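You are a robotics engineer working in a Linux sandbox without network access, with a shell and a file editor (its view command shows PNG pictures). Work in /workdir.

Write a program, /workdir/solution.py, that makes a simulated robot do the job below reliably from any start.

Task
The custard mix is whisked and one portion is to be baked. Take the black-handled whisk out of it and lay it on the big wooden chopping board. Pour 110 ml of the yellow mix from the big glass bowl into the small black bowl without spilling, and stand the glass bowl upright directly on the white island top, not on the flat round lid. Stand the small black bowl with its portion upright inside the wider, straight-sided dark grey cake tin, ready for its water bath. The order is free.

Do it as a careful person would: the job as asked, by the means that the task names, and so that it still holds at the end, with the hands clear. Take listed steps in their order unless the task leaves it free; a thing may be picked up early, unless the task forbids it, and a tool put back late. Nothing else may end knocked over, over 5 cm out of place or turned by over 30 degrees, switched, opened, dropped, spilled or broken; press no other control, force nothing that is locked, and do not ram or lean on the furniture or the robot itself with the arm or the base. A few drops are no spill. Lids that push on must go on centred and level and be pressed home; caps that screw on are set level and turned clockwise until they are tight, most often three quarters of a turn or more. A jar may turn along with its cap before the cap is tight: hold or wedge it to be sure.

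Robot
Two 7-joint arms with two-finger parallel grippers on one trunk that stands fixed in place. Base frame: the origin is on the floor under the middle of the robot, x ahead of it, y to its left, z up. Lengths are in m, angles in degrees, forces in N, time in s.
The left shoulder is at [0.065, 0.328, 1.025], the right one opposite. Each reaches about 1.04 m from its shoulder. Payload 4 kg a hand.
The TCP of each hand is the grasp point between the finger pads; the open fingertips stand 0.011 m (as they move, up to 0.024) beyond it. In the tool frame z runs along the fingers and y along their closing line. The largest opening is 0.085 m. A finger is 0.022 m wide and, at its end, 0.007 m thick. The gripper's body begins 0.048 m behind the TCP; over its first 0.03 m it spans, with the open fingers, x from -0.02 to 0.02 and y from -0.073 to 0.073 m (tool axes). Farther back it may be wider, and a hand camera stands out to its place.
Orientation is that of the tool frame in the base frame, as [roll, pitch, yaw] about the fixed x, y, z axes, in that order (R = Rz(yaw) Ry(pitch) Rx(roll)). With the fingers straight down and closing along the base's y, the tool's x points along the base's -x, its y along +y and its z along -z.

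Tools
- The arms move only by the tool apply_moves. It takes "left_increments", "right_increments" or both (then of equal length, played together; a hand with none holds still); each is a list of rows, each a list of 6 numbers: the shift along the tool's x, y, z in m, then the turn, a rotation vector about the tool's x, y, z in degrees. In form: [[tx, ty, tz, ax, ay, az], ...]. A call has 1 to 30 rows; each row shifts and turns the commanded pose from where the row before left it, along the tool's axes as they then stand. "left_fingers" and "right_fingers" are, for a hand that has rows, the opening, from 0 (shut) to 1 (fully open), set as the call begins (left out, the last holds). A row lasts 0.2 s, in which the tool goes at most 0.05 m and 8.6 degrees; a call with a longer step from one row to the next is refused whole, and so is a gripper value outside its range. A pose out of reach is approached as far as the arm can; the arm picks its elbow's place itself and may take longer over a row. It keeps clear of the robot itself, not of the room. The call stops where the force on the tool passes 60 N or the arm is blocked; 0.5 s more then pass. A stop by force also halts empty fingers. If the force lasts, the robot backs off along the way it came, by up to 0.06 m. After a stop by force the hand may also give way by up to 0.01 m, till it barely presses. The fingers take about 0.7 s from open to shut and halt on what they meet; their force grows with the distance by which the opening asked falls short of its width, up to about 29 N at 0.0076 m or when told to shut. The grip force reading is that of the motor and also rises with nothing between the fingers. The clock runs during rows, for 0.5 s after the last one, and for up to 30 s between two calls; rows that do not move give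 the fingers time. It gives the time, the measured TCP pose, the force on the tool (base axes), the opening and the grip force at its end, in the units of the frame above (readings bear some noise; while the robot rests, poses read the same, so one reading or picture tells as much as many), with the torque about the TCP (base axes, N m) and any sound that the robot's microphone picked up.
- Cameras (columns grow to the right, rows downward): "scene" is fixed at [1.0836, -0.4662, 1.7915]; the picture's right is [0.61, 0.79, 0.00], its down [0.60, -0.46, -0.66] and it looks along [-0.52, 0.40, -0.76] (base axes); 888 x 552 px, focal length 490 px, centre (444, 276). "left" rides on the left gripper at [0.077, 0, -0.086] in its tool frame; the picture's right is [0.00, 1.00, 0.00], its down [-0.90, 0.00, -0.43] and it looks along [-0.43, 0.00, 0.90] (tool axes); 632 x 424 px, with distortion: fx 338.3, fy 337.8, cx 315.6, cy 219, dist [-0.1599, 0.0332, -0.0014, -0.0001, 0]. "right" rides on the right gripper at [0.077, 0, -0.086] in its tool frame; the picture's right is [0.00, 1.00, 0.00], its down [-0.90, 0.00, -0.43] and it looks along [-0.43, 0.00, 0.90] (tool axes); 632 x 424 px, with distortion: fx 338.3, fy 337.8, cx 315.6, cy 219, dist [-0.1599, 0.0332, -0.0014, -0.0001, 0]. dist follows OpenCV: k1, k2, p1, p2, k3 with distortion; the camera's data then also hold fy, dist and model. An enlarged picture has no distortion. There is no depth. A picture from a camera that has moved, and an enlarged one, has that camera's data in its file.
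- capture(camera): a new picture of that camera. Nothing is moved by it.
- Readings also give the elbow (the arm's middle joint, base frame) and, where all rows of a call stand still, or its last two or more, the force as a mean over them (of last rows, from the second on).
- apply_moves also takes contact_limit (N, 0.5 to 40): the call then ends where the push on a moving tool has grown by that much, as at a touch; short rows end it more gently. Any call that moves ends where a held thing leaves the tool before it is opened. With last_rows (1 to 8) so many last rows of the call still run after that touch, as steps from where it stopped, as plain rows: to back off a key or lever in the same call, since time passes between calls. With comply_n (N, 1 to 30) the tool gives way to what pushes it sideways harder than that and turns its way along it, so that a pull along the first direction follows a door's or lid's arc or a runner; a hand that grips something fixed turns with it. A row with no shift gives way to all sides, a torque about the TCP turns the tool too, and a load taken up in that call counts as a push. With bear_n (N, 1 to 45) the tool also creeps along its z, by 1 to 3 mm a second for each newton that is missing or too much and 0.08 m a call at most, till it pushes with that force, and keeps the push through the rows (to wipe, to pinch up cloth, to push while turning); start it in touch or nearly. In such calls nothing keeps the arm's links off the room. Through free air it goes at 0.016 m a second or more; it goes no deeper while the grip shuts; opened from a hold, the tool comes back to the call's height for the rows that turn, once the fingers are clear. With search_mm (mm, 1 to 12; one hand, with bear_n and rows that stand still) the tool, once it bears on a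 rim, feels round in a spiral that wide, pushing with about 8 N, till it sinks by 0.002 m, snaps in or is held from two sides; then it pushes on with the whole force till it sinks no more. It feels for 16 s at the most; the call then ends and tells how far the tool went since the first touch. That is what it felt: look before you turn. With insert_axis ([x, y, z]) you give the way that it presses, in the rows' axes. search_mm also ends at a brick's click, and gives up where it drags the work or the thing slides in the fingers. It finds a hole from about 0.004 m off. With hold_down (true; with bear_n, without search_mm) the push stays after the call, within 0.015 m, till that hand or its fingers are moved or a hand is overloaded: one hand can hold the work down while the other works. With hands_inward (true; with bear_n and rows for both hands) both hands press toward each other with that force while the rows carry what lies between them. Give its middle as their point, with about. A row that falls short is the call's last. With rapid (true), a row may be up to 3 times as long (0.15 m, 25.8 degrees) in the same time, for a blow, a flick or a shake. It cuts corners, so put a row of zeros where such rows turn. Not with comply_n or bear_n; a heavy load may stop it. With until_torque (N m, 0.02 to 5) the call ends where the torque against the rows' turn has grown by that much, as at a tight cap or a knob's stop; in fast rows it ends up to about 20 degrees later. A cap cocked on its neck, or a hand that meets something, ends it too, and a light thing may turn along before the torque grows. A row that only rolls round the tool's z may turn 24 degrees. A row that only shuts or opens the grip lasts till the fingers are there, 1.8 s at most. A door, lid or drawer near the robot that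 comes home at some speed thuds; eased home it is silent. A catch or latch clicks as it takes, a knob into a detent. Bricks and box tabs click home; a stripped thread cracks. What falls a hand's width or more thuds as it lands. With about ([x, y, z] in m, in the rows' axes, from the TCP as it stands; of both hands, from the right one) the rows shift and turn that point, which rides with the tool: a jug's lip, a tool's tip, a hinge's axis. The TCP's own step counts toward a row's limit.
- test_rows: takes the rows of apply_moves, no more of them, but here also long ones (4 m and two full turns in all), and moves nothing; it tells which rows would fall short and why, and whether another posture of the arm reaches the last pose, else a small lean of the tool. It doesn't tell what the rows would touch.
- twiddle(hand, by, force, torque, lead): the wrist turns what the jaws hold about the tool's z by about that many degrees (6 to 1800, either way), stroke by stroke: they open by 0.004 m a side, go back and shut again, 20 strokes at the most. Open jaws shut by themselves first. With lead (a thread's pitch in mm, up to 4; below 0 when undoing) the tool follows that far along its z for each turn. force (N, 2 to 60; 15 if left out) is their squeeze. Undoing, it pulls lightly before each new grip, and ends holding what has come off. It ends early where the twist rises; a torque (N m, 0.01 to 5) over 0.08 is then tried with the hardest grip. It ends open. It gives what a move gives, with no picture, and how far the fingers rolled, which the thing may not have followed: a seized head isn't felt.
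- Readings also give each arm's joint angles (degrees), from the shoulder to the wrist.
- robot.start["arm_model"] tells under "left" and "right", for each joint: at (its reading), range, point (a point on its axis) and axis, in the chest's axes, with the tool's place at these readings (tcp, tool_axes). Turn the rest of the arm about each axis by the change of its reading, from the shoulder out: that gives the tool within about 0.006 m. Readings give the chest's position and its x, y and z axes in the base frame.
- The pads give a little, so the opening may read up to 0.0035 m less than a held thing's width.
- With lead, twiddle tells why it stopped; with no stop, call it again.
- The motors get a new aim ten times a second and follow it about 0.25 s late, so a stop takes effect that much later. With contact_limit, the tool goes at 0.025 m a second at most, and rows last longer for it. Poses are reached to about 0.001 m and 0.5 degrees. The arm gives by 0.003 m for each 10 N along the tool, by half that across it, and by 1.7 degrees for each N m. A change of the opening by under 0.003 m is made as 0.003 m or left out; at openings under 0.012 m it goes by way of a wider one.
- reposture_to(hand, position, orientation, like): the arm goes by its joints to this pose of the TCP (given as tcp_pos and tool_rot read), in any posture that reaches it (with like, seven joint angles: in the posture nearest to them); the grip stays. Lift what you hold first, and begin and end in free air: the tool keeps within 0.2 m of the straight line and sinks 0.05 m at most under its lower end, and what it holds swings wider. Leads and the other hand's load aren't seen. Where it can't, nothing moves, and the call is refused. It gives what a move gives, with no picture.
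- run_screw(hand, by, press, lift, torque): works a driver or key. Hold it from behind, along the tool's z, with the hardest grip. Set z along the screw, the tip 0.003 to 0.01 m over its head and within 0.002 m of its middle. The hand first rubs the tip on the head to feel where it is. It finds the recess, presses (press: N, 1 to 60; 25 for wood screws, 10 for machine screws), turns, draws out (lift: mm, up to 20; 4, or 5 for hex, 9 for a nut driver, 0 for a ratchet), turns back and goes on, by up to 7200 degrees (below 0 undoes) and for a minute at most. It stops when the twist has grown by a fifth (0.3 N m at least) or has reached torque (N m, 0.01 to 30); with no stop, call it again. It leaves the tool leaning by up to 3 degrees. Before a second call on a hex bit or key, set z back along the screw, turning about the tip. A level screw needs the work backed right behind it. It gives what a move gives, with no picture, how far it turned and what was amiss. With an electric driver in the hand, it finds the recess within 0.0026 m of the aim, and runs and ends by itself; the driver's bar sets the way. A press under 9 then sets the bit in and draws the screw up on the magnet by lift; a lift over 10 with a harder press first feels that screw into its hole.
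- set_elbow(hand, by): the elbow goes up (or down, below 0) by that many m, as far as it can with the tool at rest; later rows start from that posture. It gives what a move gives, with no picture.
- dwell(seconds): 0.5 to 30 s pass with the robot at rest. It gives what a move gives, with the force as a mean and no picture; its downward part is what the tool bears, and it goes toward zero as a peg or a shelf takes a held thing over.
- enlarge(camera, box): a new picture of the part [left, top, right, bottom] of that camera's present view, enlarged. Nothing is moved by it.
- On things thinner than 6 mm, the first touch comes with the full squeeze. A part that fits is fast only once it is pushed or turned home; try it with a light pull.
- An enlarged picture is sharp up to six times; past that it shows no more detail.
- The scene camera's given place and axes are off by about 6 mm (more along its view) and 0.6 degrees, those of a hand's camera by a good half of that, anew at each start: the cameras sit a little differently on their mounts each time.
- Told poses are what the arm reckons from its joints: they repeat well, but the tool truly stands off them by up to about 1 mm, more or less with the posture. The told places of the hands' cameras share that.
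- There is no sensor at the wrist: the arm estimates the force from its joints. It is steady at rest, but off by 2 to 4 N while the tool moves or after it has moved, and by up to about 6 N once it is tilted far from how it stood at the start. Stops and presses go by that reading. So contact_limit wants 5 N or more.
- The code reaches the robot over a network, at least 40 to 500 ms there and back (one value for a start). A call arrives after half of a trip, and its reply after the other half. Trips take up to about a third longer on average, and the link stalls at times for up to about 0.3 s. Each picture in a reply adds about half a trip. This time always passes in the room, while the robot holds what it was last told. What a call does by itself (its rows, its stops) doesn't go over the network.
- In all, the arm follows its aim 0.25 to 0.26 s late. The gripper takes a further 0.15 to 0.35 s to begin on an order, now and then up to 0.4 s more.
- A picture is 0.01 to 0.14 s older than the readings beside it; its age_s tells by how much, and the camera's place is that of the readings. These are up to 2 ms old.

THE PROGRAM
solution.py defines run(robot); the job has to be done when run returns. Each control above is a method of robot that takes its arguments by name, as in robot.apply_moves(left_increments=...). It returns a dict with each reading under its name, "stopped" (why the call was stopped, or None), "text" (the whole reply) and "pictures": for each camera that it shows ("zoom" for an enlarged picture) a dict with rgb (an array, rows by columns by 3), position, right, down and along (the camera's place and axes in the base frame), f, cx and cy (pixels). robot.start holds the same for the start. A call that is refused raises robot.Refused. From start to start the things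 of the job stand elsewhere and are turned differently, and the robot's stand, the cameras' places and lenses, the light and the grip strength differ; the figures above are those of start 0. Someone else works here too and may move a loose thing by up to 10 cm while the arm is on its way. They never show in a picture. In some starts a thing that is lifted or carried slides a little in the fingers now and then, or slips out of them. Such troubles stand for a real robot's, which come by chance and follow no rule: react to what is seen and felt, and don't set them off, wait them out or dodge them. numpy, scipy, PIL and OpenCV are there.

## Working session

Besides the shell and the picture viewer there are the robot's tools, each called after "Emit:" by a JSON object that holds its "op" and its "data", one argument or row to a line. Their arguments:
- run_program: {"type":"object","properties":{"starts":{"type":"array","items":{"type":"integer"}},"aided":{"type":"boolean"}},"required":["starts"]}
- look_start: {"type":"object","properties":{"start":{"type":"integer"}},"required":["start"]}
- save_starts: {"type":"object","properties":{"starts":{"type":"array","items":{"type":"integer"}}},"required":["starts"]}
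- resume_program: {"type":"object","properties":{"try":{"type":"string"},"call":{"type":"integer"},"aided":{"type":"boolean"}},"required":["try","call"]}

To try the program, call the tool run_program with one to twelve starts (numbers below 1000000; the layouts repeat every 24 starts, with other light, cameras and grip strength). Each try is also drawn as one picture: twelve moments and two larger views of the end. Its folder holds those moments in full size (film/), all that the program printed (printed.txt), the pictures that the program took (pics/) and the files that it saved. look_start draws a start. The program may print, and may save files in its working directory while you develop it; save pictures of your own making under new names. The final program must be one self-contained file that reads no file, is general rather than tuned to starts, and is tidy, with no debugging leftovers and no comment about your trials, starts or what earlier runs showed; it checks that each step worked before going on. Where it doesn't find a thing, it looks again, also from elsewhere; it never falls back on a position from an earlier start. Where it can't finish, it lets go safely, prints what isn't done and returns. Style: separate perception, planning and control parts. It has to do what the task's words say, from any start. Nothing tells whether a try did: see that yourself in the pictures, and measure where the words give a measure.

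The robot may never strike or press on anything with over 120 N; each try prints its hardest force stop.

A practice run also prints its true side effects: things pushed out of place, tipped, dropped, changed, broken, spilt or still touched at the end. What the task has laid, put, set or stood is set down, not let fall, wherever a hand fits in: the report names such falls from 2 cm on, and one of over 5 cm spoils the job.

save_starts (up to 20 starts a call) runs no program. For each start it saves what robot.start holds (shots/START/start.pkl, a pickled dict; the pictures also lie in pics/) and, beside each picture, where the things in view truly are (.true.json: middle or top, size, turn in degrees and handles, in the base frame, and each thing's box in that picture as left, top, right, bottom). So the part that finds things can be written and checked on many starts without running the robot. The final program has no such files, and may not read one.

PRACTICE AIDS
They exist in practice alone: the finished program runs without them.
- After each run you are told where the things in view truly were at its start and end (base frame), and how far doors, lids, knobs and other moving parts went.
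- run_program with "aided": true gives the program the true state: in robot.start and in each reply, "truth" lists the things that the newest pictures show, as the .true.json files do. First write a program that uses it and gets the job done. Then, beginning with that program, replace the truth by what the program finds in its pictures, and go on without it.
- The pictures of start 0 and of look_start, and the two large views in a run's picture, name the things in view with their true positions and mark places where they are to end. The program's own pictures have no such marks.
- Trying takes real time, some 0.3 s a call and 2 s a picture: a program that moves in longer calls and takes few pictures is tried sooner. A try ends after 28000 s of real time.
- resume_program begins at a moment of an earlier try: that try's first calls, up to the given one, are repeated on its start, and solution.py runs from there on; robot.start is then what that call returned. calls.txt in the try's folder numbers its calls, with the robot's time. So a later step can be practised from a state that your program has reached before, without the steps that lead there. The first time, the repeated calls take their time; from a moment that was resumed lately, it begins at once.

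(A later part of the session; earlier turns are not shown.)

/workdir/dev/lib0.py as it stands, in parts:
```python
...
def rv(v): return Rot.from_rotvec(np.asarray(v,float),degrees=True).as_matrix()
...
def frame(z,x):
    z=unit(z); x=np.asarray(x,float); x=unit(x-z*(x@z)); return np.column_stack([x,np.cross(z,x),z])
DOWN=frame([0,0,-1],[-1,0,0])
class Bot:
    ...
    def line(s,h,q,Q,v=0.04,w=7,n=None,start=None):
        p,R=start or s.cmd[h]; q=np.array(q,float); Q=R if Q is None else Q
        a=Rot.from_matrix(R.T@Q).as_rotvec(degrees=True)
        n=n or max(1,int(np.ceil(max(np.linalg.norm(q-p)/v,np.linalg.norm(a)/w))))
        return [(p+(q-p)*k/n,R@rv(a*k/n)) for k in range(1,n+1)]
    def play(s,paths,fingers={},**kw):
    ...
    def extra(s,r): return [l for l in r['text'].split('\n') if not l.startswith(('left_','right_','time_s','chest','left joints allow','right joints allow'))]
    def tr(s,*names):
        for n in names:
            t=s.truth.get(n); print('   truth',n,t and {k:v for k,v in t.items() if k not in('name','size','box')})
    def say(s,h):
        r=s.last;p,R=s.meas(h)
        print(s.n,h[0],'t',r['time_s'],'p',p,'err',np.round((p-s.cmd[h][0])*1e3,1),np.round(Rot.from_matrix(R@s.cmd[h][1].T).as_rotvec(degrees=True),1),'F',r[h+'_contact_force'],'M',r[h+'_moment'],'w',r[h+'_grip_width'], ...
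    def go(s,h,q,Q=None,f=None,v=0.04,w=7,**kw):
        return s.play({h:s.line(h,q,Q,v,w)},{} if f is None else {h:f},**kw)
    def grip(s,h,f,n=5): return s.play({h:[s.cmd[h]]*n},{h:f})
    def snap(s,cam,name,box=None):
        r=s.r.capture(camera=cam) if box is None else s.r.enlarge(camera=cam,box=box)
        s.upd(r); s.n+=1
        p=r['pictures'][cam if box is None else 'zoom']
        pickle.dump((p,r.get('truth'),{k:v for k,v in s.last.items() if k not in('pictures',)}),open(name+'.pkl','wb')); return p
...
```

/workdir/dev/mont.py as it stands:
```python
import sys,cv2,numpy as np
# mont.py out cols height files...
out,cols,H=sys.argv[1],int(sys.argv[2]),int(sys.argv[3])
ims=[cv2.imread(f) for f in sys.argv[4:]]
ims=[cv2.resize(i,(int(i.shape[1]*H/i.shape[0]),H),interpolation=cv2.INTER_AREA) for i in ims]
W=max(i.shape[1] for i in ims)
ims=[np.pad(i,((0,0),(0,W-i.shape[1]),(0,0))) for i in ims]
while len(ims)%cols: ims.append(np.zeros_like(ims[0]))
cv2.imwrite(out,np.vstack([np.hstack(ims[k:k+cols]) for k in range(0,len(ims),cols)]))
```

View /workdir/dev/m.png

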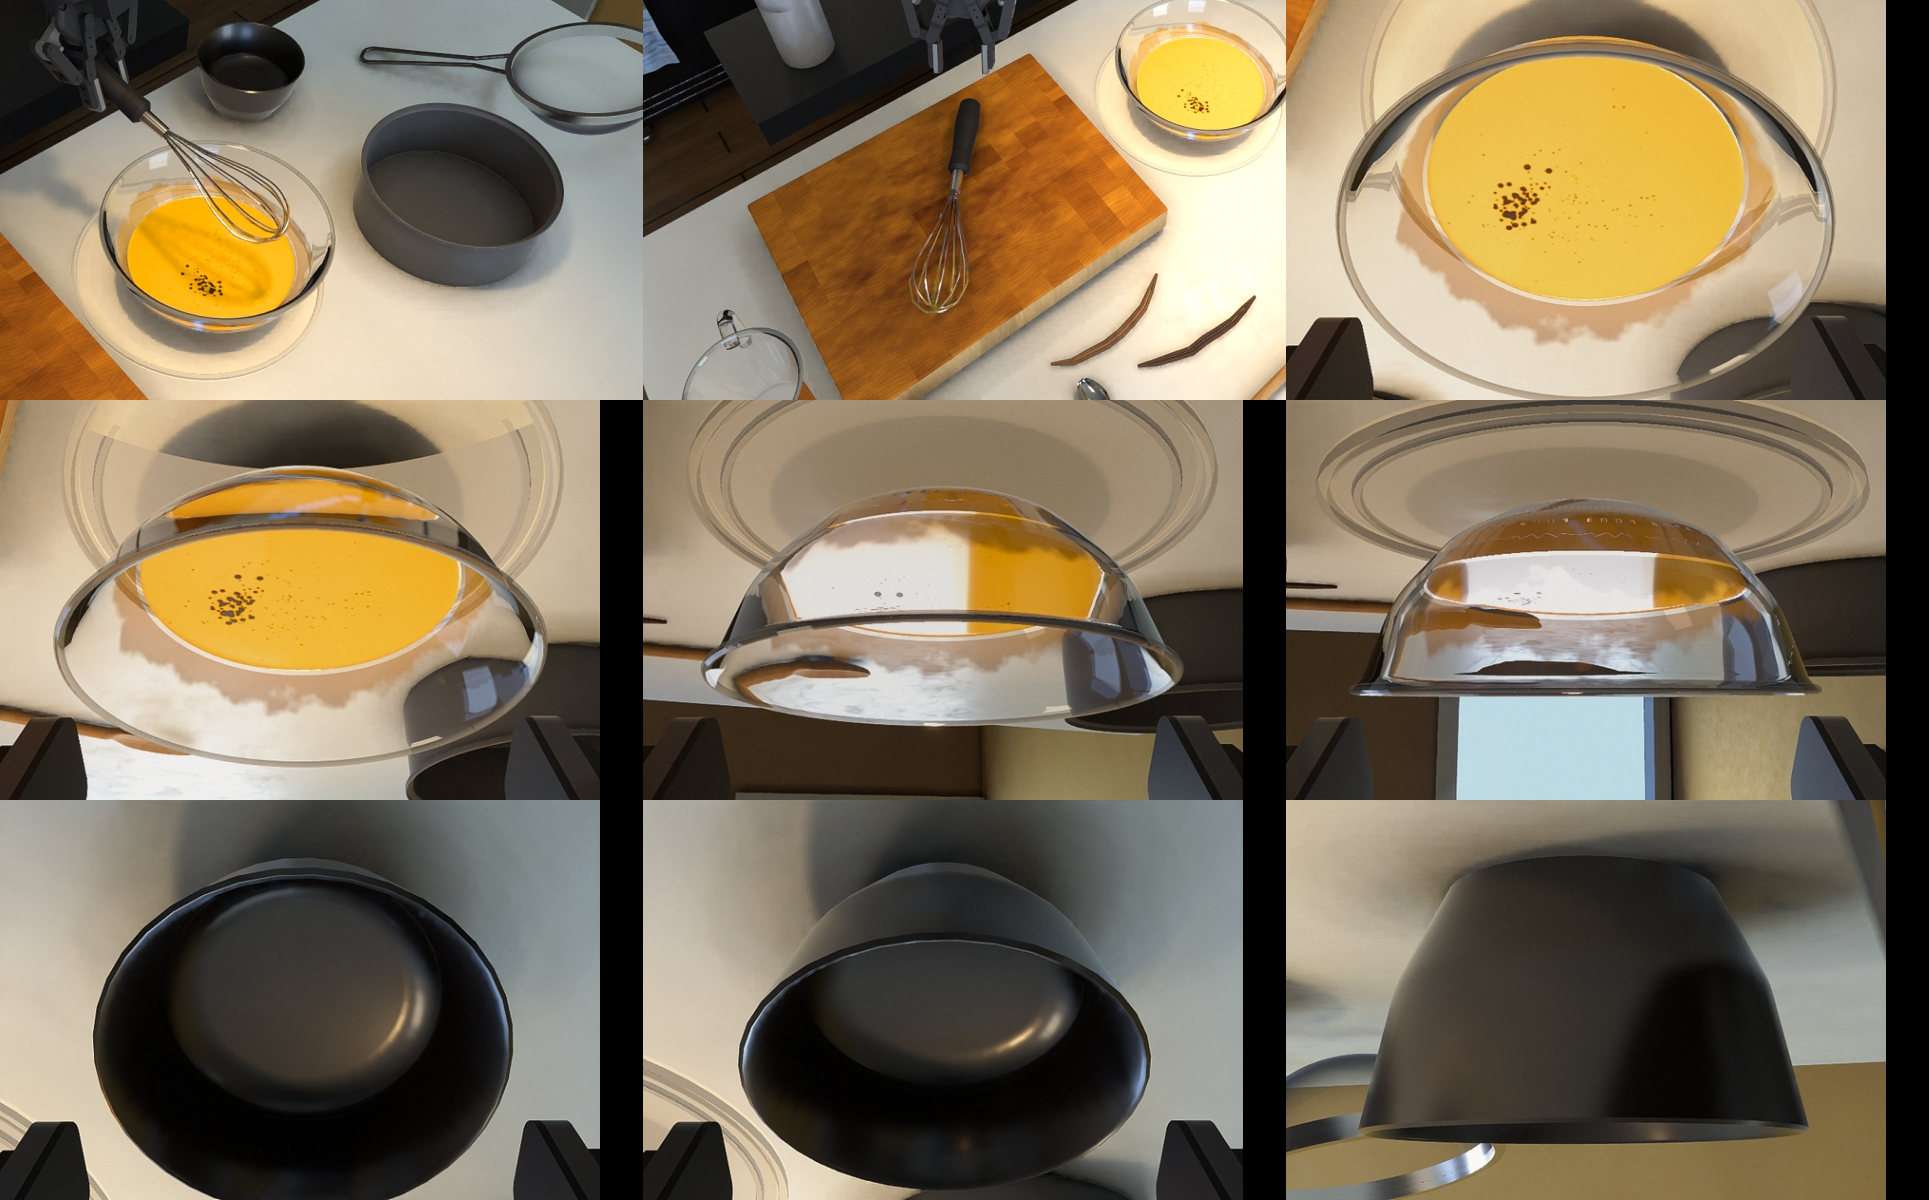

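```bash
cd /workdir; cat > dev/vis.py <<'E'
import numpy as np,cv2,pickle
def load(f): return pickle.load(open(f,'rb'))[0]
def proj(c,X):
    d=np.asarray(X,float)-c['position'];z=d@c['along'];x=d@c['right']/z;y=d@c['down']/z
    if 'dist' in c:
        k1,k2,p1,p2,k3=c['dist'];r=x*x+y*y;g=1+k1*r+k2*r*r+k3*r**3
        x,y=x*g+2*p1*x*y+p2*(r+2*x*x),y*g+p1*(r+2*y*y)+2*p2*x*y
    return np.stack([c['cx']+c['f']*x,c['cy']+c.get('fy',c['f'])*y],-1)
def rectify(c,o,ex,ey,xs,ys):
    X=o+xs[None,:,None]*ex+ys[:,None,None]*ey
    uv=proj(c,X).astype(np.float32)
    return cv2.remap(c['rgb'],uv[...,0],uv[...,1],cv2.INTER_CUBIC)
E
cat > dev/t3.py <<'E'
exec(open('dev/vis.py').read())
out=[]
for f,o,W,H,S in[('g3',[.647,.038,.91],.14,.11,5000),('k_side',[.466,.264,.91],.07,.08,10000)]:
    c=load(f'runs/003_start0/{f}.pkl');o=np.array(o);d=o-c['position'];print(d,np.linalg.norm(d[:2]));d[2]=0;d/=np.linalg.norm(d);ex=np.cross(d,[0,0,1])
    xs=np.arange(-W,W,1/S)[:1400];ys=np.arange(H,-.005,-1/S)
    im=rectify(c,o,ex,np.array([0,0,1.]),xs,ys).copy()
    im=(255*(im/255.)**.7).astype(np.uint8)
    for x in np.arange(-W,W,.01):
        for y in np.arange(0,H,.01):
            cv2.circle(im,(int((x+W)*S),int((H-y)*S)),2,(255,0,0) if abs(x)>1e-4 else (0,255,0),-1)
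    out.append(im)
cv2.imwrite('dev/m.png',np.vstack(out)[...,::-1])
E
python3 dev/t3.py
```

```text
[ 0.3069  0.1134 -0.1028] 0.3271806381801955
[ 0.1009  0.2794 -0.0883] 0.2970608860149717
```

View /workdir/dev/m.png

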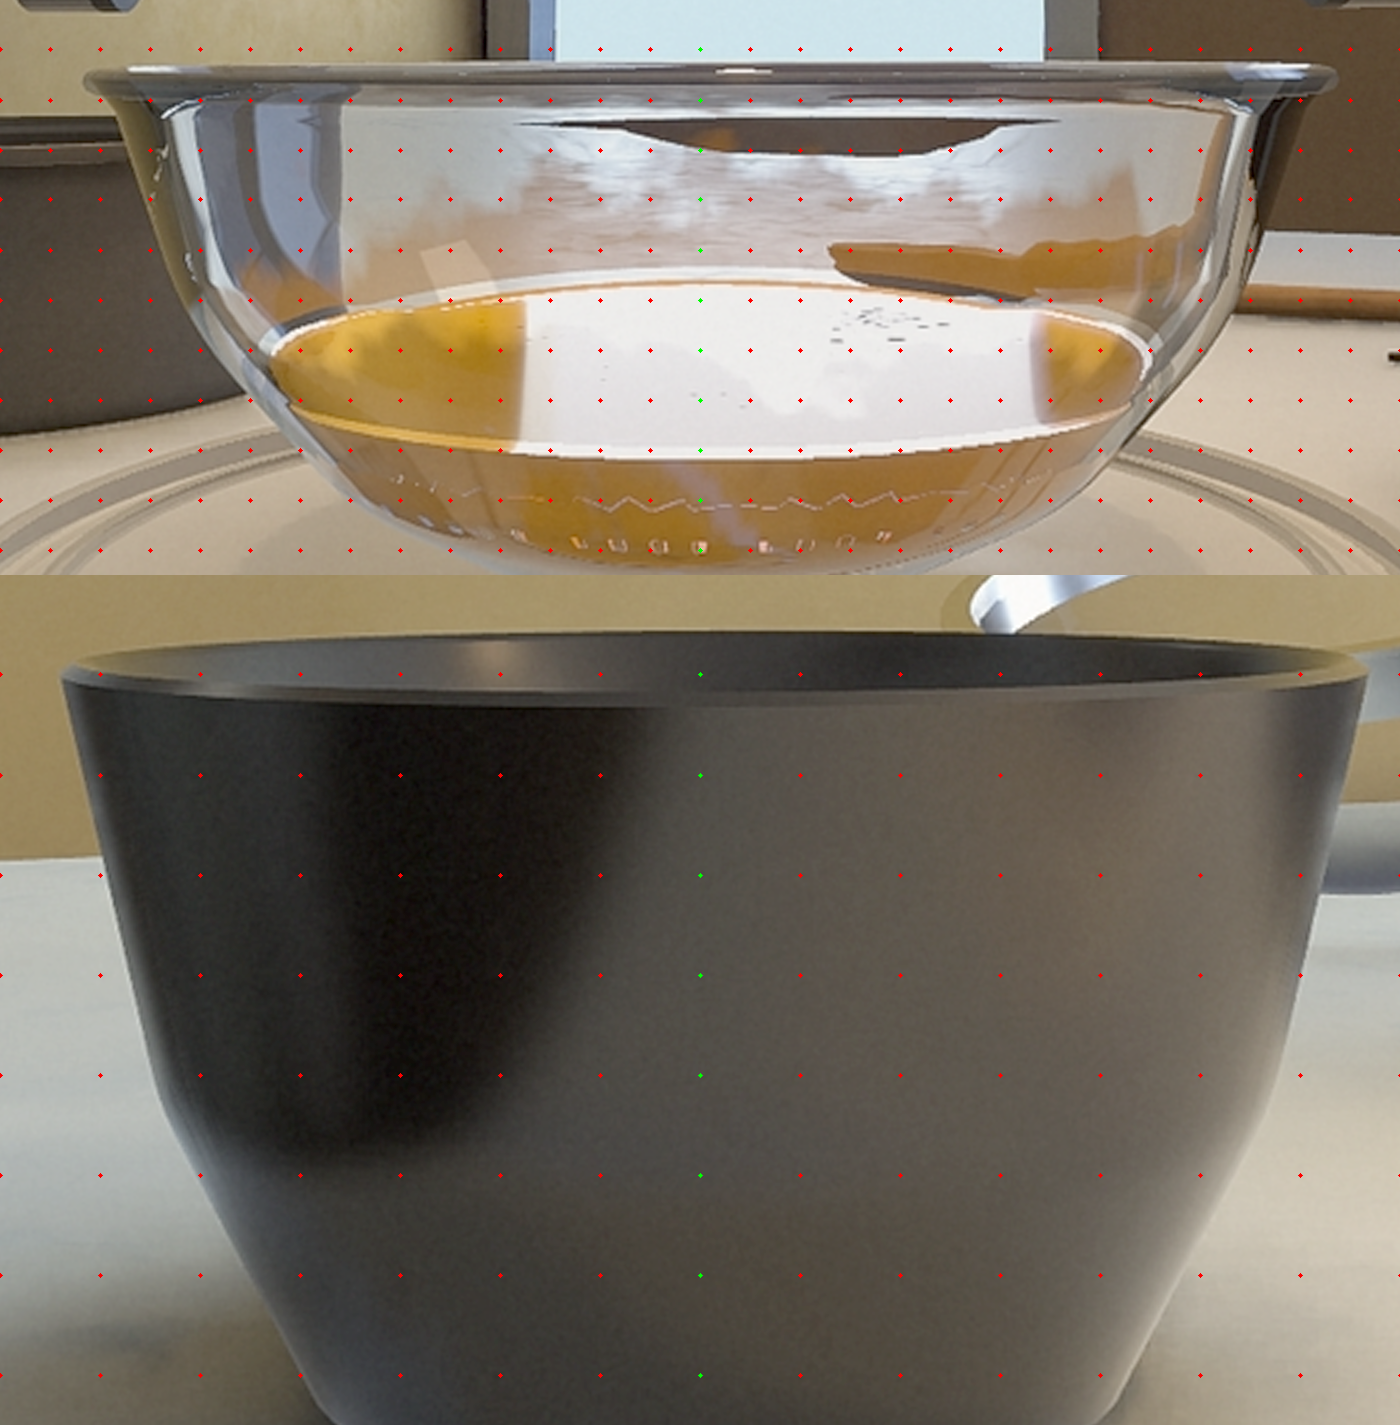

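```bash
cd /workdir; cat > dev/e3.py <<'E'
def run(robot):
    b=Bot(robot); T=b.truth
    g=np.array([.647,.038,.913]); Z=np.array([0,0,1.])
    az=np.radians(205); r=np.array([np.cos(az),np.sin(az),0]); t=np.cross(Z,r); lean=np.radians(19)
    z=-Z*np.cos(lean)-r*np.sin(lean); R=frame(z,-t)
    p=g+r*.1075+Z*(.093-.012)
    h='right'
    b.go('left',[.35,.4,1.2],DOWN)
    b.go(h,p-z*.08,R,f=.45)
    b.snap(h,'pre')
    b.go(h,p,R,v=.02,contact_limit=10)
    print(robot.dwell(seconds=1)['right_mean force'])
    b.grip(h,0.)
    b.snap(h,'held'); b.tr('glass mixing bowl')
    for dz in(.005,.01,.02,.04):
        b.go(h,p+Z*dz,R,v=.005); b.snap('scene',f'up{dz}',[380,150,660,370]); b.tr('glass mixing bowl')
    for i in range(2):
        d=robot.dwell(seconds=10); print(d['right_mean force'],d['right_moment']); b.snap('scene',f'dw{i}',[380,150,660,370]); b.tr('glass mixing bowl')
    b.snap(h,'held2')
E
cat dev/lib0.py dev/e3.py > solution.py
```

```text
(no output)
```

Emit:
{"op": "resume_program", "data": {
  "try": "003_start0",
  "call": 18,
  "aided": true
}}

```text
start 0: the program ran to its end; ended at 71 s after 20 calls; force stops 0; side effects: mixing bowl is still touched; picture: runs/004_start0/film.png
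truly, at the start (base frame, m): whisk middle [0.572, 0.028, 0.999], turned 11.0 degrees; big chopping board top [0.612, -0.322, 0.959], turned 90.0 degrees; glass mixing bowl middle [0.647, 0.038, 0.96], turned 90.0 degrees; black bowl middle [0.466, 0.264, 0.945], turned -165.0 degrees; island top [0.83, 0.02, 0.91], turned 90.0 degrees; cake tin top [0.74, 0.31, 0.914], turned 90.0 degrees; bowl lid middle [0.632, 0.036, 0.915], turned 90.0 degrees; chopping board middle [0.612, -0.322, 0.935], turned 89.0 degrees
truly, at the end (base frame, m): whisk middle [0.61, -0.322, 0.983], turned -39.0 degrees; big chopping board top [0.612, -0.322, 0.959], turned 90.0 degrees; glass mixing bowl middle [0.637, 0.03, 0.97], turned 89.0 degrees; black bowl middle [0.466, 0.264, 0.945], turned -165.0 degrees; island top [0.83, 0.02, 0.91], turned 90.0 degrees; cake tin top [0.74, 0.31, 0.914], turned 90.0 degrees; bowl lid middle [0.625, 0.03, 0.915], turned 89.0 degrees; chopping board middle [0.612, -0.322, 0.935], turned 89.0 degrees; cake tin middle [0.74, 0.31, 0.947], turned 90.0 degrees; spent vanilla pod middle [0.824, -0.251, 0.912], turned 94.0 degrees; split vanilla pod middle [0.895, -0.179, 0.912], turned 82.0 degrees; sieve middle [0.675, 0.531, 0.932], turned -153.0 degrees; wooden spoon middle [0.975, -0.05, 0.918], turned 93.0 degrees
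truly, parts that move: kitchen timer dial turns from 0 (shut) to 355 (open) degrees: 0 at the start, 0 to 0 on the way, 0 at the end
1 l t 29.6 p [0.3493 0.4003 1.1992] err [-0.7  0.3 -0.8] [-0.2  0.  -0.1] F [1.0, -1.4, 0.8] M [0.22, 0.02, 0.0] w 0.0852 0.1 J [97.8, -31.9, 60.9, 81.1, 29.9, 112.5, 151.4]
2 r t 32.3 p [ 0.5267 -0.019   1.0697] err [ 0.7 -0.6  0.1] [-0.   0.1 -0.4] F [-0.4, 0.6, -0.1] M [-0.13, 0.04, -0.05] w 0.0384 0.1 J [47.9, 21.4, 18.7, 79.3, -5.2, 61.6, 84.9]
4 r t 36.6 p [ 0.55   -0.0088  0.9931] err [ 0.4 -1.4 -0.9] [-0.   0.  -0.2] F [0.0, -0.2, -0.4] M [-0.05, 0.03, -0.02] w 0.0379 0.1 J [46.7, 27.6, 18.6, 84.3, -8.2, 50.6, 87.4]
[-0.14, -0.21, -0.39]
5 r t 40.8 p [ 0.55   -0.007   0.9943] err [0.4 0.4 0.3] [ 0.3 -1.4  0.4] F [1.0, 1.9, 0.4] M [0.13, -0.59, 0.37] w 0.0048 26.5 J [47.3, 27.0, 18.6, 85.7, -7.7, 48.4, 87.6]
   truth glass mixing bowl {'centre': [0.647, 0.038, 0.96], 'yaw': 89.0, 'tilt': 1, 'foot_top_z': [0.912, 1.008]}
7 r t 42.3 p [ 0.5507 -0.0077  0.9983] err [ 1.1 -0.3 -0.7] [ 0.5 -1.   0.3] F [1.6, 2.6, -1.1] M [0.2, -0.47, 0.32] w 0.0041 25.6 J [46.8, 27.0, 18.4, 84.8, -8.0, 49.6, 87.8]
   truth glass mixing bowl {'centre': [0.647, 0.037, 0.961], 'yaw': 89.0, 'tilt': 2, 'foot_top_z': [0.91, 1.012]}
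9 r t 43.8 p [ 0.5502 -0.0086  1.0003] err [ 0.6 -1.2 -3.7] [ 0.1 -0.3  0.2] F [1.8, 3.3, -3.9] M [0.06, -0.28, 0.28] w 0.0036 25.5 J [46.7, 27.1, 18.4, 83.8, -7.9, 51.2, 87.6]
   truth glass mixing bowl {'centre': [0.647, 0.036, 0.962], 'yaw': 89.0, 'tilt': 3, 'foot_top_z': [0.908, 1.015]}
11 r t 45.5 p [ 0.5497 -0.0094  1.0085] err [ 0.1 -2.  -5.5] [-0.6  1.3 -0.2] F [1.3, 1.1, -9.5] M [-0.4, 0.86, 0.12] w 0.0036 25.9 J [46.2, 27.6, 18.4, 80.8, -7.9, 55.4, 87.3]
   truth glass mixing bowl {'centre': [0.645, 0.033, 0.964], 'yaw': 88.0, 'tilt': 6, 'foot_top_z': [0.901, 1.027]}
13 r t 47.7 p [ 0.5497 -0.0087  1.0316] err [ 0.1 -1.3 -2.4] [-0.3  0.5 -0.3] F [-0.1, 1.5, -12.9] M [-0.62, 1.02, -0.01] w 0.0101 28.9 J [46.4, 26.3, 18.5, 78.8, -7.2, 57.9, 86.6]
   truth glass mixing bowl {'centre': [0.638, 0.03, 0.97], 'yaw': 89.0, 'tilt': 15, 'foot_top_z': [0.884, 1.056]}
[-0.22, 1.12, -13.2] [-0.56, 1.0, 0.02]
   truth glass mixing bowl {'centre': [0.637, 0.03, 0.97], 'yaw': 89.0, 'tilt': 15, 'foot_top_z': [0.884, 1.056]}
[-0.32, 1.1, -13.05] [-0.55, 0.97, 0.01]
   truth glass mixing bowl {'centre': [0.637, 0.03, 0.97], 'yaw': 89.0, 'tilt': 16, 'foot_top_z': [0.884, 1.056]}
```

```bash
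cd /workdir; cat > dev/t4.py <<'E'
exec(open('dev/lib0.py').read());exec(open('dev/kin.py').read());exec(open('dev/vis.py').read())
Z=np.array([0,0,1.])
pz=np.array([.004,.008,.015,.025,.035,.05,.07,.085,.093]);pr=np.array([.035,.05,.062,.075,.084,.094,.102,.107,.112])
zz=np.linspace(pz[0],pz[-1],400);rr=np.interp(zz,pz,pr)
def vol(th):
    x0=pr[-1]-(pz[-1]-zz)/np.tan(np.radians(th)); u=np.clip(x0/rr,-1,1)
    return np.trapezoid(rr**2*(np.arccos(u)-u*np.sqrt(1-u*u)),zz)*1e6
print([(t,round(vol(t))) for t in range(25,70,5)], np.trapezoid(np.pi*rr[zz<.035]**2,zz[zz<.035])*1e6)
def grip(phi,psi,side=1):
    r=np.array([np.cos(np.radians(phi)),np.sin(np.radians(phi)),0]);l=np.radians(19)
    w=-Z*np.cos(l)-r*np.sin(l);t=np.cross(Z,r);t*=np.sign(t[0]);s=np.radians(psi)
    return .1075*r-.012*Z,frame(w*np.cos(s)+t*np.sin(s),side*(t*np.cos(s)-w*np.sin(s)))
def camera(p,R):
    return dict(position=p+R@[.077,0,-.086],right=R[:,1],down=R@[-.9023,0,-.4312],along=R@[-.4312,0,.9023],f=338.3,cx=315.6,cy=219,dist=[-.16,.033,0,0,0])
a=np.linspace(0,2*np.pi,37);ring=np.c_[np.cos(a),np.sin(a),0*a]
if __name__=='__main__':
  for phi in(80,90,100,110):
    for psi in(30,40,50):
        o=[]
        for th in(42,50,58):
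            B=rv([0,th,0]);c=-B@[.1165,0,0]
            p,R=grip(phi,psi);C=camera(c+B@p,B@R)
            k=np.array([.015,0,-.035])
            uv=proj(C,k+.064*ring);u2=proj(C,k+.047*ring-.045*Z)
            e=C['position']-k
            o.append(f"rim v {uv[:,1].min():.0f}..{uv[:,1].max():.0f} u {uv[:,0].min():.0f}..{uv[:,0].max():.0f} liq v {u2[:,1].min():.0f}..{u2[:,1].max():.0f} cam {e.round(2)}")
        print(phi,psi,' | '.join(o))
E
python3 dev/t4.py
```

```text
[(25, 718), (30, 513), (35, 350), (40, 228), (45, 139), (50, 75), (55, 34), (60, 10), (65, 1)] 433.9622111735005
80 30 rim v -181..111 u 351..556 liq v -106..62 cam [-0.    0.14  0.15] | rim v -221..99 u 354..579 liq v -133..43 cam [0.01 0.14 0.15] | rim v -276..85 u 356..620 liq v -166..24 cam [0.03 0.14 0.14]
80 40 rim v -93..143 u 347..526 liq v -44..102 cam [-0.02  0.14  0.17] | rim v -110..132 u 349..537 liq v -64..85 cam [0.   0.14 0.16] | rim v -126..120 u 352..551 liq v -85..68 cam [0.02 0.14 0.16]
80 50 rim v -36..174 u 344..507 liq v 9..139 cam [-0.03  0.15  0.18] | rim v -49..164 u 346..514 liq v -9..124 cam [-0.01  0.15  0.18] | rim v -61..153 u 348..524 liq v -27..109 cam [0.01 0.15 0.18]
90 30 rim v -153..115 u 395..596 liq v -88..68 cam [-0.02  0.14  0.17] | rim v -186..103 u 397..623 liq v -112..51 cam [-0.    0.14  0.17] | rim v -232..91 u 400..668 liq v -140..33 cam [0.02 0.14 0.16]
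90 40 rim v -74..147 u 386..560 liq v -29..108 cam [-0.03  0.15  0.18] | rim v -89..137 u 388..573 liq v -48..92 cam [-0.01  0.15  0.18] | rim v -103..126 u 391..588 liq v -66..76 cam [0.01 0.15 0.18]
90 50 rim v -20..178 u 380..539 liq v 22..146 cam [-0.05  0.14  0.2 ] | rim v -32..169 u 382..548 liq v 5..131 cam [-0.03  0.14  0.2 ] | rim v -42..159 u 384..558 liq v -11..117 cam [-0.    0.14  0.2 ]
100 30 rim v -121..126 u 432..632 liq v -64..81 cam [-0.04  0.15  0.18] | rim v -148..115 u 435..663 liq v -85..66 cam [-0.02  0.15  0.19] | rim v -182..105 u 438..710 liq v -108..50 cam [0.   0.15 0.19]
100 40 rim v -51..157 u 421..592 liq v -10..120 cam [-0.05  0.14  0.2 ] | rim v -63..148 u 423..606 liq v -26..106 cam [-0.03  0.14  0.2 ] | rim v -75..138 u 426..624 liq v -42..91 cam [-0.01  0.14  0.2 ]
100 50 rim v -0..188 u 413..570 liq v 39..157 cam [-0.07  0.14  0.21] | rim v -11..180 u 415..579 liq v 24..144 cam [-0.04  0.14  0.22] | rim v -21..171 u 417..591 liq v 9..130 cam [-0.02  0.14  0.22]
110 30 rim v -86..143 u 464..664 liq v -37..100 cam [-0.06  0.14  0.2 ] | rim v -106..134 u 467..698 liq v -54..87 cam [-0.03  0.14  0.21] | rim v -134..125 u 471..745 liq v -73..73 cam [-0.01  0.14  0.21]
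110 40 rim v -25..173 u 452..622 liq v 13..137 cam [-0.07  0.14  0.22] | rim v -36..165 u 454..638 liq v -1..124 cam [-0.05  0.14  0.22] | rim v -46..156 u 457..658 liq v -15..112 cam [-0.02  0.14  0.22]
110 50 rim v 22..203 u 442..599 liq v 59..173 cam [-0.09  0.13  0.23] | rim v 12..195 u 445..610 liq v 45..161 cam [-0.06  0.13  0.24] | rim v 3..188 u 447..623 liq v 32..149 cam [-0.03  0.13  0.24]
```

```bash
cd /workdir; cat > dev/t5.py <<'E'
__name__='x'
exec(open('dev/t4.py').read())
for phi in(90,100,110):
    for psi in(30,40,45,50):
        o=[]
        for th in(28,38):
            B=rv([0,th,0]);c=-B@[.1165,0,0]
            p,R=grip(phi,psi);C=camera(c+B@p,B@R)
            k=np.array([.028,0,-.038])
            uv=proj(C,k+.064*ring);u2=proj(C,k+.047*ring-.045*Z)
            e=C['position']-k
            o.append(f"rim u {uv[:,0].min():.0f}..{uv[:,0].max():.0f} v {uv[:,1].min():.0f}..{uv[:,1].max():.0f}  liq v {u2[:,1].min():.0f}..{u2[:,1].max():.0f} cam {e.round(2)} el {np.degrees(np.arctan2(e[2],np.hypot(*e[:2]))):.0f}")
        print(phi,psi,' | '.join(o))
E
python3 dev/t5.py
```

```text
[(25, 718), (30, 513), (35, 350), (40, 228), (45, 139), (50, 75), (55, 34), (60, 10), (65, 1)] 433.9622111735005
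90 30 rim u 393..570 v -139..112  liq v -69..78 cam [-0.07  0.14  0.17] el 46 | rim u 398..595 v -182..99  liq v -100..57 cam [-0.04  0.14  0.17] el 48
90 40 rim u 384..544 v -66..143  liq v -12..117 cam [-0.08  0.15  0.18] el 47 | rim u 389..557 v -89..132  liq v -38..98 cam [-0.06  0.15  0.18] el 50
90 45 rim u 381..535 v -38..158  liq v 13..136 cam [-0.09  0.15  0.18] el 47 | rim u 385..545 v -58..148  liq v -11..117 cam [-0.07  0.15  0.19] el 50
90 50 rim u 378..527 v -11..173  liq v 38..154 cam [-0.1   0.14  0.19] el 46 | rim u 382..536 v -31..164  liq v 15..137 cam [-0.07  0.14  0.2 ] el 50
100 30 rim u 434..603 v -110..123  liq v -48..91 cam [-0.09  0.15  0.18] el 46 | rim u 439..633 v -145..111  liq v -75..72 cam [-0.06  0.15  0.19] el 49
100 40 rim u 422..575 v -45..154  liq v 5..128 cam [-0.1   0.14  0.19] el 47 | rim u 426..590 v -64..143  liq v -17..111 cam [-0.08  0.14  0.2 ] el 51
100 45 rim u 417..565 v -18..169  liq v 29..147 cam [-0.11  0.14  0.19] el 47 | rim u 421..578 v -36..159  liq v 8..130 cam [-0.08  0.14  0.21] el 51
100 50 rim u 413..556 v 7..184  liq v 53..165 cam [-0.12  0.14  0.2 ] el 47 | rim u 416..567 v -10..175  liq v 32..149 cam [-0.09  0.14  0.21] el 51
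110 30 rim u 469..633 v -77..140  liq v -23..108 cam [-0.11  0.14  0.19] el 46 | rim u 473..667 v -105..130  liq v -46..91 cam [-0.08  0.14  0.2 ] el 50
110 40 rim u 455..603 v -19..170  liq v 26..145 cam [-0.13  0.14  0.2 ] el 47 | rim u 459..622 v -36..160  liq v 7..129 cam [-0.1   0.14  0.21] el 52
110 45 rim u 449..593 v 5..184  liq v 49..162 cam [-0.13  0.13  0.2 ] el 47 | rim u 453..608 v -11..175  liq v 30..147 cam [-0.1   0.13  0.22] el 52
110 50 rim u 444..585 v 28..199  liq v 71..180 cam [-0.14  0.13  0.21] el 47 | rim u 448..598 v 13..191  liq v 53..165 cam [-0.11  0.13  0.23] el 53
```

```bash
cd /workdir; cat > dev/t6.py <<'E'
__name__='x'
exec(open('dev/t4.py').read())
np.set_printoptions(linewidth=200,suppress=True)
s=pickle.load(open('shots/0/start.pkl','rb'))
def interp(a,b,n):
    return [tuple(np.array(x)+(np.array(y)-np.array(x))*k/n for x,y in zip(a,b)) for k in range(1,n+1)]
def pose(c,az,th): return np.array(c),rv([0,0,az])@rv([0,th,0])
for g,k,az,az0 in[([.647,.038],[.466,.264],0,0),([.647,.038],[.466,.264],25,0),([.547,.038],[.348,.252],0,0),([.547,.038],[.348,.252],30,0),([.647,.088],[.56,.33],0,0),([.647,.088],[.56,.33],-15,0)]:
  print(g,k,az)
  B=pose([0,0,0],az,34)[1];d=rv([0,0,az])[:,0]
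  cp=np.r_[k,1.019]-.028*d-B@[.1165,0,0]
  keys=[(np.r_[g,1.006],az0,0),(np.r_[g,1.09],az0,0),(cp+[0,0,.02],az,15),(cp,az,34),(cp+[0,0,.02],az,15),(np.r_[g,1.09],0,0),(np.r_[g,1.003]+[.22,.02,0],0,0)]
  for h,sg,q0 in(('left',1,[140,-30,90,90,30,70,-30]),('left',1,[-30,30,-60,90,30,70,-30]),('right',-1,[30,20,0,90,0,60,-30])):
    K=Kin(s,h);gp,gR=grip(sg*105,45);q=np.radians(q0);o=[];worst=99
    for i in range(len(keys)):
        for st in ([keys[0]] if i==0 else interp(keys[i-1],keys[i],8)):
            c,Bm=pose(*st);q,e,m=K.ik(c+Bm@gp,Bm@gR,q,30);worst=min(worst,m if e<.002 else -e*1000)
        if i in(0,2,3,6): o.append(str(np.degrees(q).round().astype(int).tolist()))
    print('  ',h[0],round(worst),*o)
E
python3 dev/t6.py
```

```text
[(25, 718), (30, 513), (35, 350), (40, 228), (45, 139), (50, 75), (55, 34), (60, 10), (65, 1)] 433.9622111735005
[0.647, 0.038] [0.466, 0.264] 0
   l 17 [158, -38, 109, 115, 101, 53, -128] [75, -50, 22, 126, 43, 81, -80] [67, -35, 39, 115, 27, 80, -56] [22, 43, 12, 73, 7, 18, -45]
   l 19 [18, 21, -13, 113, 90, 23, -131] [1, -33, 12, 126, -2, 54, -12] [1, -19, 11, 115, -1, 70, -14] [-1, 48, -33, 71, 70, 32, -87]
   r 36 [66, 28, 41, 107, 35, 10, -91] [95, 25, 24, 75, 22, 71, -103] [80, 28, 19, 64, 3, 81, -88] [33, 49, 14, 61, 16, 27, -62]
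[0.647, 0.038] [0.466, 0.264] 25
   l 17 [158, -38, 109, 115, 101, 53, -128] [77, -29, 9, 125, 38, 85, -121] [58, -25, 20, 117, 20, 79, -90] [14, 43, -3, 72, 35, 21, -66]
   l 21 [18, 21, -13, 113, 90, 23, -131] [12, -31, -18, 124, 17, 65, -82] [16, -21, -3, 116, 7, 73, -69] [3, 46, -25, 72, 62, 29, -83]
   r 38 [66, 28, 41, 107, 35, 10, -91] [77, 11, 14, 93, 20, 49, -71] [65, 21, 12, 74, 1, 72, -54] [32, 49, 14, 61, 17, 27, -63]
[0.547, 0.038] [0.348, 0.252] 0
   l 13 [157, -27, 104, 129, 98, 54, -141] [63, -56, -3, 127, 26, 91, -84] [41, -43, 15, 122, 15, 86, -52] [4, 34, -23, 94, 79, 24, -108]
   l 14 [12, 14, -30, 127, 94, 32, -143] [22, -55, 5, 128, 12, 75, -41] [25, -40, 13, 122, 10, 83, -38] [-6, 38, -41, 93, 88, 34, -110]
   r 25 [82, 20, 45, 120, 67, 17, -128] [110, 23, 24, 79, 25, 78, -116] [96, 22, 21, 73, 6, 80, -101] [44, 38, 21, 84, 27, 18, -77]
[0.547, 0.038] [0.348, 0.252] 30
   l 16 [157, -27, 104, 129, 98, 54, -141] [51, -29, -28, 122, 19, 91, -130] [29, -34, -14, 120, 5, 86, -94] [-4, 38, -38, 93, 86, 32, -110]
   l 18 [12, 14, -30, 127, 94, 32, -143] [15, -42, -34, 122, 9, 83, -97] [18, -35, -16, 120, 2, 86, -86] [-6, 38, -40, 93, 87, 34, -110]
   r 25 [82, 20, 45, 120, 67, 17, -128] [100, 3, 23, 103, 27, 52, -83] [88, 12, 25, 88, 1, 69, -58] [43, 38, 21, 84, 28, 18, -78]
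[0.647, 0.088] [0.56, 0.33] 0
   l 19 [152, -31, 115, 119, 102, 41, -128] [79, -51, 44, 118, 53, 75, -64] [83, -35, 65, 104, 34, 79, -45] [156, -67, 96, 77, 106, 60, -86]
   l 27 [15, 19, -7, 117, 98, 16, -135] [-28, -13, 4, 117, -23, 51, 20] [-27, -2, -4, 102, -8, 68, 2] [-3, 45, -27, 75, 61, 25, -80]
   r 23 [67, 31, 37, 101, 35, 16, -94] [81, 38, 21, 52, 17, 75, -91] [67, 46, 13, 31, 1, 94, -82] [36, 53, 15, 53, 17, 33, -65]
[0.647, 0.088] [0.56, 0.33] -15
   l 19 [152, -31, 115, 119, 102, 41, -128] [83, -58, 52, 108, 51, 76, -39] [89, -38, 75, 95, 34, 81, -23] [156, -67, 96, 77, 106, 60, -86]
   l 28 [15, 19, -7, 117, 98, 16, -135] [-59, -1, -16, 107, -33, 61, 47] [-49, 7, -22, 93, -9, 71, 20] [-1, 44, -23, 75, 57, 24, -77]
   r -44 [67, 31, 37, 101, 35, 16, -94] [79, 58, 28, 12, 9, 105, -100] [67, 60, 84, 2, -70, 115, -102] [51, 60, 58, 54, -42, 37, -33]
```

```bash
cd /workdir; cat >> dev/lib0.py <<'E'
Z=np.array([0,0,1.])
def rimgrip(phi,psi,side=1,depth=.011):
    r=np.array([np.cos(np.radians(phi)),np.sin(np.radians(phi)),0]);l=np.radians(19)
    w=-Z*np.cos(l)-r*np.sin(l);t=np.cross(Z,r);t*=np.sign(t[0]);s=np.radians(psi)
    return .1075*r-depth*Z,frame(w*np.cos(s)+t*np.sin(s),side*(t*np.cos(s)-w*np.sin(s))),w
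def repost(b,h,p,R,like=None):
    kw={} if like is None else dict(like=like)
    b.last=r=b.r.reposture_to(hand=h,position=list(map(float,p)),orientation=list(map(float,Rot.from_matrix(R).as_euler('xyz',degrees=True))),**kw)
    b.cmd[h]=(np.array(p),R); b.n+=1; print('repost',b.extra(r)); b.say(h)
class Two:
    def __init__(s,b,G): s.b=b; s.G=G
    def pose(s,st): 
        B=rv([0,0,st[3]])@rv([0,st[4],0]); return np.array(st[:3])-B@[.1165,0,0],B
    def paths(s,sts):
        return {h:[(c+B@s.G[h][0],B@s.G[h][1]) for c,B in map(s.pose,sts)] for h in s.G}
    def to(s,st,v=.015,w=2.5,hold=0,**kw):
        a=np.array(s.st,float);st=np.array(st,float)
        n=max(1,int(np.ceil(max(np.linalg.norm(st[:3]-a[:3])/v,abs(st[3:]-a[3:]).max()/w)*1.5)))
        u=np.arange(1,n+1)/n;u=(1-np.cos(np.pi*u))/2
        s.st=st
        return s.b.play(s.paths([a+(st-a)*k for k in u]+[st]*hold),**kw)
E
cat > dev/e4.py <<'E'
def run(robot):
    b=Bot(robot); T=b.truth
    g=np.array([.647,.038,1.006]); k=np.array([.466,.264,.981])
    G={'left':rimgrip(105,45),'right':rimgrip(-105,45)}
    like={'left':[18,21,-13,113,90,23,-131],'right':[66,28,41,107,35,10,-91]}
    b.go('left',[.4,.3,1.2],DOWN)
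    for h in G:
        p,R,w=G[h]; repost(b,h,g+p+Z*.13,R,like[h])
    b.play({h:b.line(h,g+G[h][0]-G[h][2]*.05,G[h][1],v=.025) for h in G},{h:.45 for h in G})
    b.snap('left','preL'); b.snap('right','preR')
    b.play({h:b.line(h,g+G[h][0],G[h][1],v=.01) for h in G},contact_limit=10)
    b.play({h:[b.cmd[h]]*5 for h in G},{h:0. for h in G})
    b.snap('scene','held',[380,150,660,370]); b.tr('glass mixing bowl')
    W=Two(b,G); W.st=[g[0]+.1165,g[1],g[2],0,0]
    W.to(W.st+np.array([0,0,.02,0,0]),v=.005); b.snap('scene','up1',[380,150,660,370]); b.tr('glass mixing bowl')
    W.to(W.st+np.array([0,0,.08,0,0])); b.snap('left','upL'); b.snap('right','upR'); b.tr('glass mixing bowl')
    W.to([k[0]-.028,k[1],1.11,0,5]); b.snap('scene','over'); b.tr('glass mixing bowl')
    W.to([k[0]-.028,k[1],1.05,0,24]); b.snap('scene','t24',[380,100,660,320]); b.snap('left','t24L'); b.snap('right','t24R'); b.tr('glass mixing bowl')
E
cat dev/lib0.py dev/e4.py > solution.py
```

```text
(no output)
```

Emit:
{"op": "resume_program", "data": {
  "try": "003_start0",
  "call": 18,
  "aided": true
}}

```text
start 0: the program ran to its end; ended at 83 s after 21 calls; force stops 0; side effects: mixing bowl is still touched; picture: runs/005_start0/film.png
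truly, at the start (base frame, m): whisk middle [0.572, 0.028, 0.999], turned 11.0 degrees; big chopping board top [0.612, -0.322, 0.959], turned 90.0 degrees; glass mixing bowl middle [0.647, 0.038, 0.96], turned 90.0 degrees; black bowl middle [0.466, 0.264, 0.945], turned -165.0 degrees; island top [0.83, 0.02, 0.91], turned 90.0 degrees; cake tin top [0.74, 0.31, 0.914], turned 90.0 degrees; bowl lid middle [0.632, 0.036, 0.915], turned 90.0 degrees; chopping board middle [0.612, -0.322, 0.935], turned 89.0 degrees
truly, at the end (base frame, m): whisk middle [0.61, -0.322, 0.983], turned -39.0 degrees; big chopping board top [0.612, -0.322, 0.959], turned 90.0 degrees; glass mixing bowl middle [0.311, 0.264, 1.055], turned 90.0 degrees; black bowl middle [0.466, 0.264, 0.945], turned -165.0 degrees; island top [0.83, 0.02, 0.91], turned 90.0 degrees; cake tin top [0.74, 0.31, 0.914], turned 90.0 degrees; bowl lid middle [0.631, 0.036, 0.915], turned 90.0 degrees; sieve middle [0.675, 0.531, 0.932], turned -153.0 degrees
 -0.0656  0.9954] err [0.4 0.2 0.4] [ 0.1 -0.1 -0.1] F [-0.4, 0.1, 0.3] M [-0.03, 0.13, 0.17] w 0.0389 0.0 J [64.9, 28.0, 39.0, 106.8, 38.8, 10.8, -94.7]
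8 l t 62.4 p [0.6196 0.1427 0.995 ] err [0.4 0.9 0. ] [-0.7 -0.4 -0.9] F [-0.9, 2.5, 0.8] M [-0.23, -0.29, -0.55] w 0.0067 28.6 J [8.9, 22.2, -23.7, 113.6, 94.3, 25.6, -133.1]
8 r t 62.4 p [ 0.6197 -0.067   0.9952] err [ 0.5 -1.2  0.2] [ 0.8 -0.5  1. ] F [0.5, -2.5, 0.5] M [0.47, -0.01, 0.74] w 0.0067 27.9 J [64.7, 27.7, 39.7, 108.0, 39.4, 8.2, -94.7]
   truth glass mixing bowl {'centre': [0.647, 0.038, 0.96], 'yaw': 90.0, 'tilt': 0, 'foot_top_z': [0.912, 1.008]}
10 l t 64.9 p [0.6184 0.1427 1.0118] err [-0.8  0.9 -3.2] [-0.7  0.4 -1. ] F [-2.8, 3.4, -6.6] M [-0.46, -0.02, -0.95] w 0.0072 27.9 J [7.5, 20.4, -25.1, 111.5, 83.8, 25.4, -122.2]
10 r t 64.9 p [ 0.6183 -0.0669  1.0133] err [-0.9 -1.1 -1.7] [0.5 0.5 0.7] F [-0.2, -2.2, -7.4] M [0.4, 0.32, 0.64] w 0.0067 27.8 J [61.6, 24.8, 34.6, 105.7, 37.4, 13.8, -90.8]
   truth glass mixing bowl {'centre': [0.645, 0.038, 0.977], 'yaw': 90.0, 'tilt': 2, 'foot_top_z': [0.926, 1.028]}
12 l t 67.9 p [0.6189 0.1426 1.093 ] err [-0.3  0.8 -2. ] [-0.7  0.4 -0.7] F [-1.8, 2.0, -4.4] M [-0.18, 0.31, -0.69] w 0.0072 28.1 J [0.8, 14.8, -32.9, 102.5, 57.2, 31.7, -93.7]
12 r t 67.9 p [ 0.6193 -0.0675  1.0947] err [ 0.1 -1.7 -0.3] [0.6 0.2 0.6] F [-0.3, -1.9, -7.5] M [0.26, 0.3, 0.42] w 0.0067 27.6 J [57.0, 17.7, 27.2, 97.1, 30.9, 27.5, -79.2]
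   truth glass mixing bowl {'centre': [0.646, 0.038, 1.058], 'yaw': 90.0, 'tilt': 2, 'foot_top_z': [1.007, 1.109]}
16 l t 78.1 p [0.2928 0.3685 1.1106] err [-0.5  0.7 -1. ] [-0.7  0.5 -0.2] F [-1.9, 6.1, -6.7] M [-0.35, 0.1, -0.2] w 0.0072 28.1 J [9.6, -44.8, 14.3, 131.5, 5.3, 50.0, -20.5]
16 r t 78.1 p [0.2933 0.1588 1.1121] err [ 0.  -1.4  0.5] [0.8 0.2 0.1] F [0.5, -5.3, -6.9] M [0.4, 0.25, 0.17] w 0.0067 28.3 J [99.9, 23.8, 19.6, 80.3, 36.3, 71.0, -116.0]
   truth glass mixing bowl {'centre': [0.316, 0.263, 1.073], 'yaw': 90.0, 'tilt': 8, 'foot_top_z': [1.01, 1.135]}
18 l t 81.7 p [0.3014 0.3685 1.0989] err [-0.3  0.7  0.2] [-0.7  0.2  0.1] F [-1.5, 6.6, -5.9] M [-0.45, -0.01, -0.09] w 0.0072 28.2 J [11.2, -29.1, 16.2, 120.4, 3.5, 64.0, -19.8]
18 r t 81.7 p [0.3018 0.1588 1.0994] err [ 0.1 -1.4  0.7] [ 0.7  0.  -0. ] F [0.1, -6.0, -8.9] M [0.39, 0.25, 0.23] w 0.0067 27.9 J [85.0, 24.5, 14.7, 70.8, 16.3, 75.5, -98.4]
   truth glass mixing bowl {'centre': [0.311, 0.264, 1.055], 'yaw': 90.0, 'tilt': 27, 'foot_top_z': [0.961, 1.149]}
```

```bash
cd /workdir; R=runs/005_start0; head -12 $R/printed.txt | cut -c1-250; cat $R/calls.txt | tail -22 | tr '\n' ';'; ls $R/pics/*.png; P=$R/pics;  python3 dev/mont.py dev/m.png 3 400 $(ls $P/*.png | tail -10 | sed -n '1p;3p;5p;8,10p')
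```

```text
1 l t 29.4 p [0.4001 0.2996 1.199 ] err [ 0.1 -0.4 -1. ] [-0.   0.2  0. ] F [0.8, 0.8, 0.8] M [-0.06, 0.07, -0.03] w 0.0852 0.1 J [120.6, -24.0, 80.7, 75.0, 24.8, 107.6, 147.2]
repost []
2 l t 42.1 p [0.6193 0.1424 1.1245] err [ 0.1  0.6 -0.5] [ 0.  -0.1  0.1] F [-1.1, -0.2, 0.3] M [0.14, -0.2, -0.11] w 0.0852 0.0 J [-0.2, 13.5, -34.9, 98.3, 52.4, 36.4, -88.1]
repost []
3 r t 54.4 p [ 0.6189 -0.066   1.1249] err [-0.3 -0.2 -0.1] [ 0.  -0.2  0. ] F [-0.8, 0.0, -0.2] M [-0.04, 0.13, 0.15] w 0.0847 0.1 J [57.0, 16.4, 26.1, 93.0, 30.1, 33.1, -77.1]
4 l t 56.5 p [0.615  0.1574 1.0419] err [ 0.  -0.2 -0.4] [-0.  -0.2  0.1] F [-1.4, -0.9, 1.3] M [0.17, 0.0, 0.11] w 0.0384 0.0 J [4.2, 17.0, -27.6, 110.2, 74.9, 26.8, -112.5]
4 r t 56.5 p [ 0.6148 -0.0816  1.0421] err [-0.2 -0.  -0.2] [-0.  -0.1 -0.1] F [-1.4, 0.3, 1.3] M [-0.2, 0.23, 0.02] w 0.0389 0.1 J [60.9, 20.9, 33.5, 105.0, 37.7, 18.1, -88.7]
7 l t 60.0 p [0.619  0.1415 0.9954] err [-0.2 -0.3  0.4] [-0.  -0.2  0.1] F [-1.6, 0.0, 2.1] M [0.15, 0.07, 0.01] w 0.0384 0.1 J [9.9, 22.5, -23.9, 112.8, 91.4, 27.6, -131.0]
7 r t 60.0 p [ 0.6196 -0.0656  0.9954] err [0.4 0.2 0.4] [ 0.1 -0.1 -0.1] F [-0.4, 0.1, 0.3] M [-0.03, 0.13, 0.17] w 0.0389 0.0 J [64.9, 28.0, 39.0, 106.8, 38.8, 10.8, -94.7]
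8 l t 62.4 p [0.6196 0.1427 0.995 ] err [0.4 0.9 0. ] [-0.7 -0.4 -0.9] F [-0.9, 2.5, 0.8] M [-0.23, -0.29, -0.55] w 0.0067 28.6 J [8.9, 22.2, -23.7, 113.6, 94.3, 25.6, -133.1]
8 r t 62.4 p [ 0.6197 -0.067   0.9952] err [ 0.5 -1.2  0.2] [ 0.8 -0.5  1. ] F [0.5, -2.5, 0.5] M [0.47, -0.01, 0.74] w 0.0067 27.9 J [64.7, 27.7, 39.7, 108.0, 39.4, 8.2, -94.7]
   truth glass mixing bowl {'centre': [0.647, 0.038, 0.96], 'yaw': 90.0, 'tilt': 0, 'foot_top_z': [0.912, 1.008]}
18 28.2 s apply_moves;19 29.4 s apply_moves;20 42.1 s reposture_to;21 54.4 s reposture_to;22 56.5 s apply_moves;23 56.8 s capture;24 57.1 s capture;25 60.0 s apply_moves;26 62.4 s apply_moves;27 62.6 s enlarge;28 64.9 s apply_moves;29 65.2 s enlarge;30 67.9 s apply_moves;31 68.1 s capture;32 68.5 s capture;33 75.4 s apply_moves;34 78.1 s apply_moves;35 78.4 s capture;36 81.7 s apply_moves;37 81.9 s enlarge;38 82.3 s capture;39 82.6 s capture;runs/005_start0/pics/031_left.png
runs/005_start0/pics/032_right.png
runs/005_start0/pics/036_zoom.png
runs/005_start0/pics/038_zoom.png
runs/005_start0/pics/041_left.png
runs/005_start0/pics/042_right.png
runs/005_start0/pics/046_scene.png
runs/005_start0/pics/048_zoom.png
runs/005_start0/pics/049_left.png
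runs/005_start0/pics/050_right.png
```

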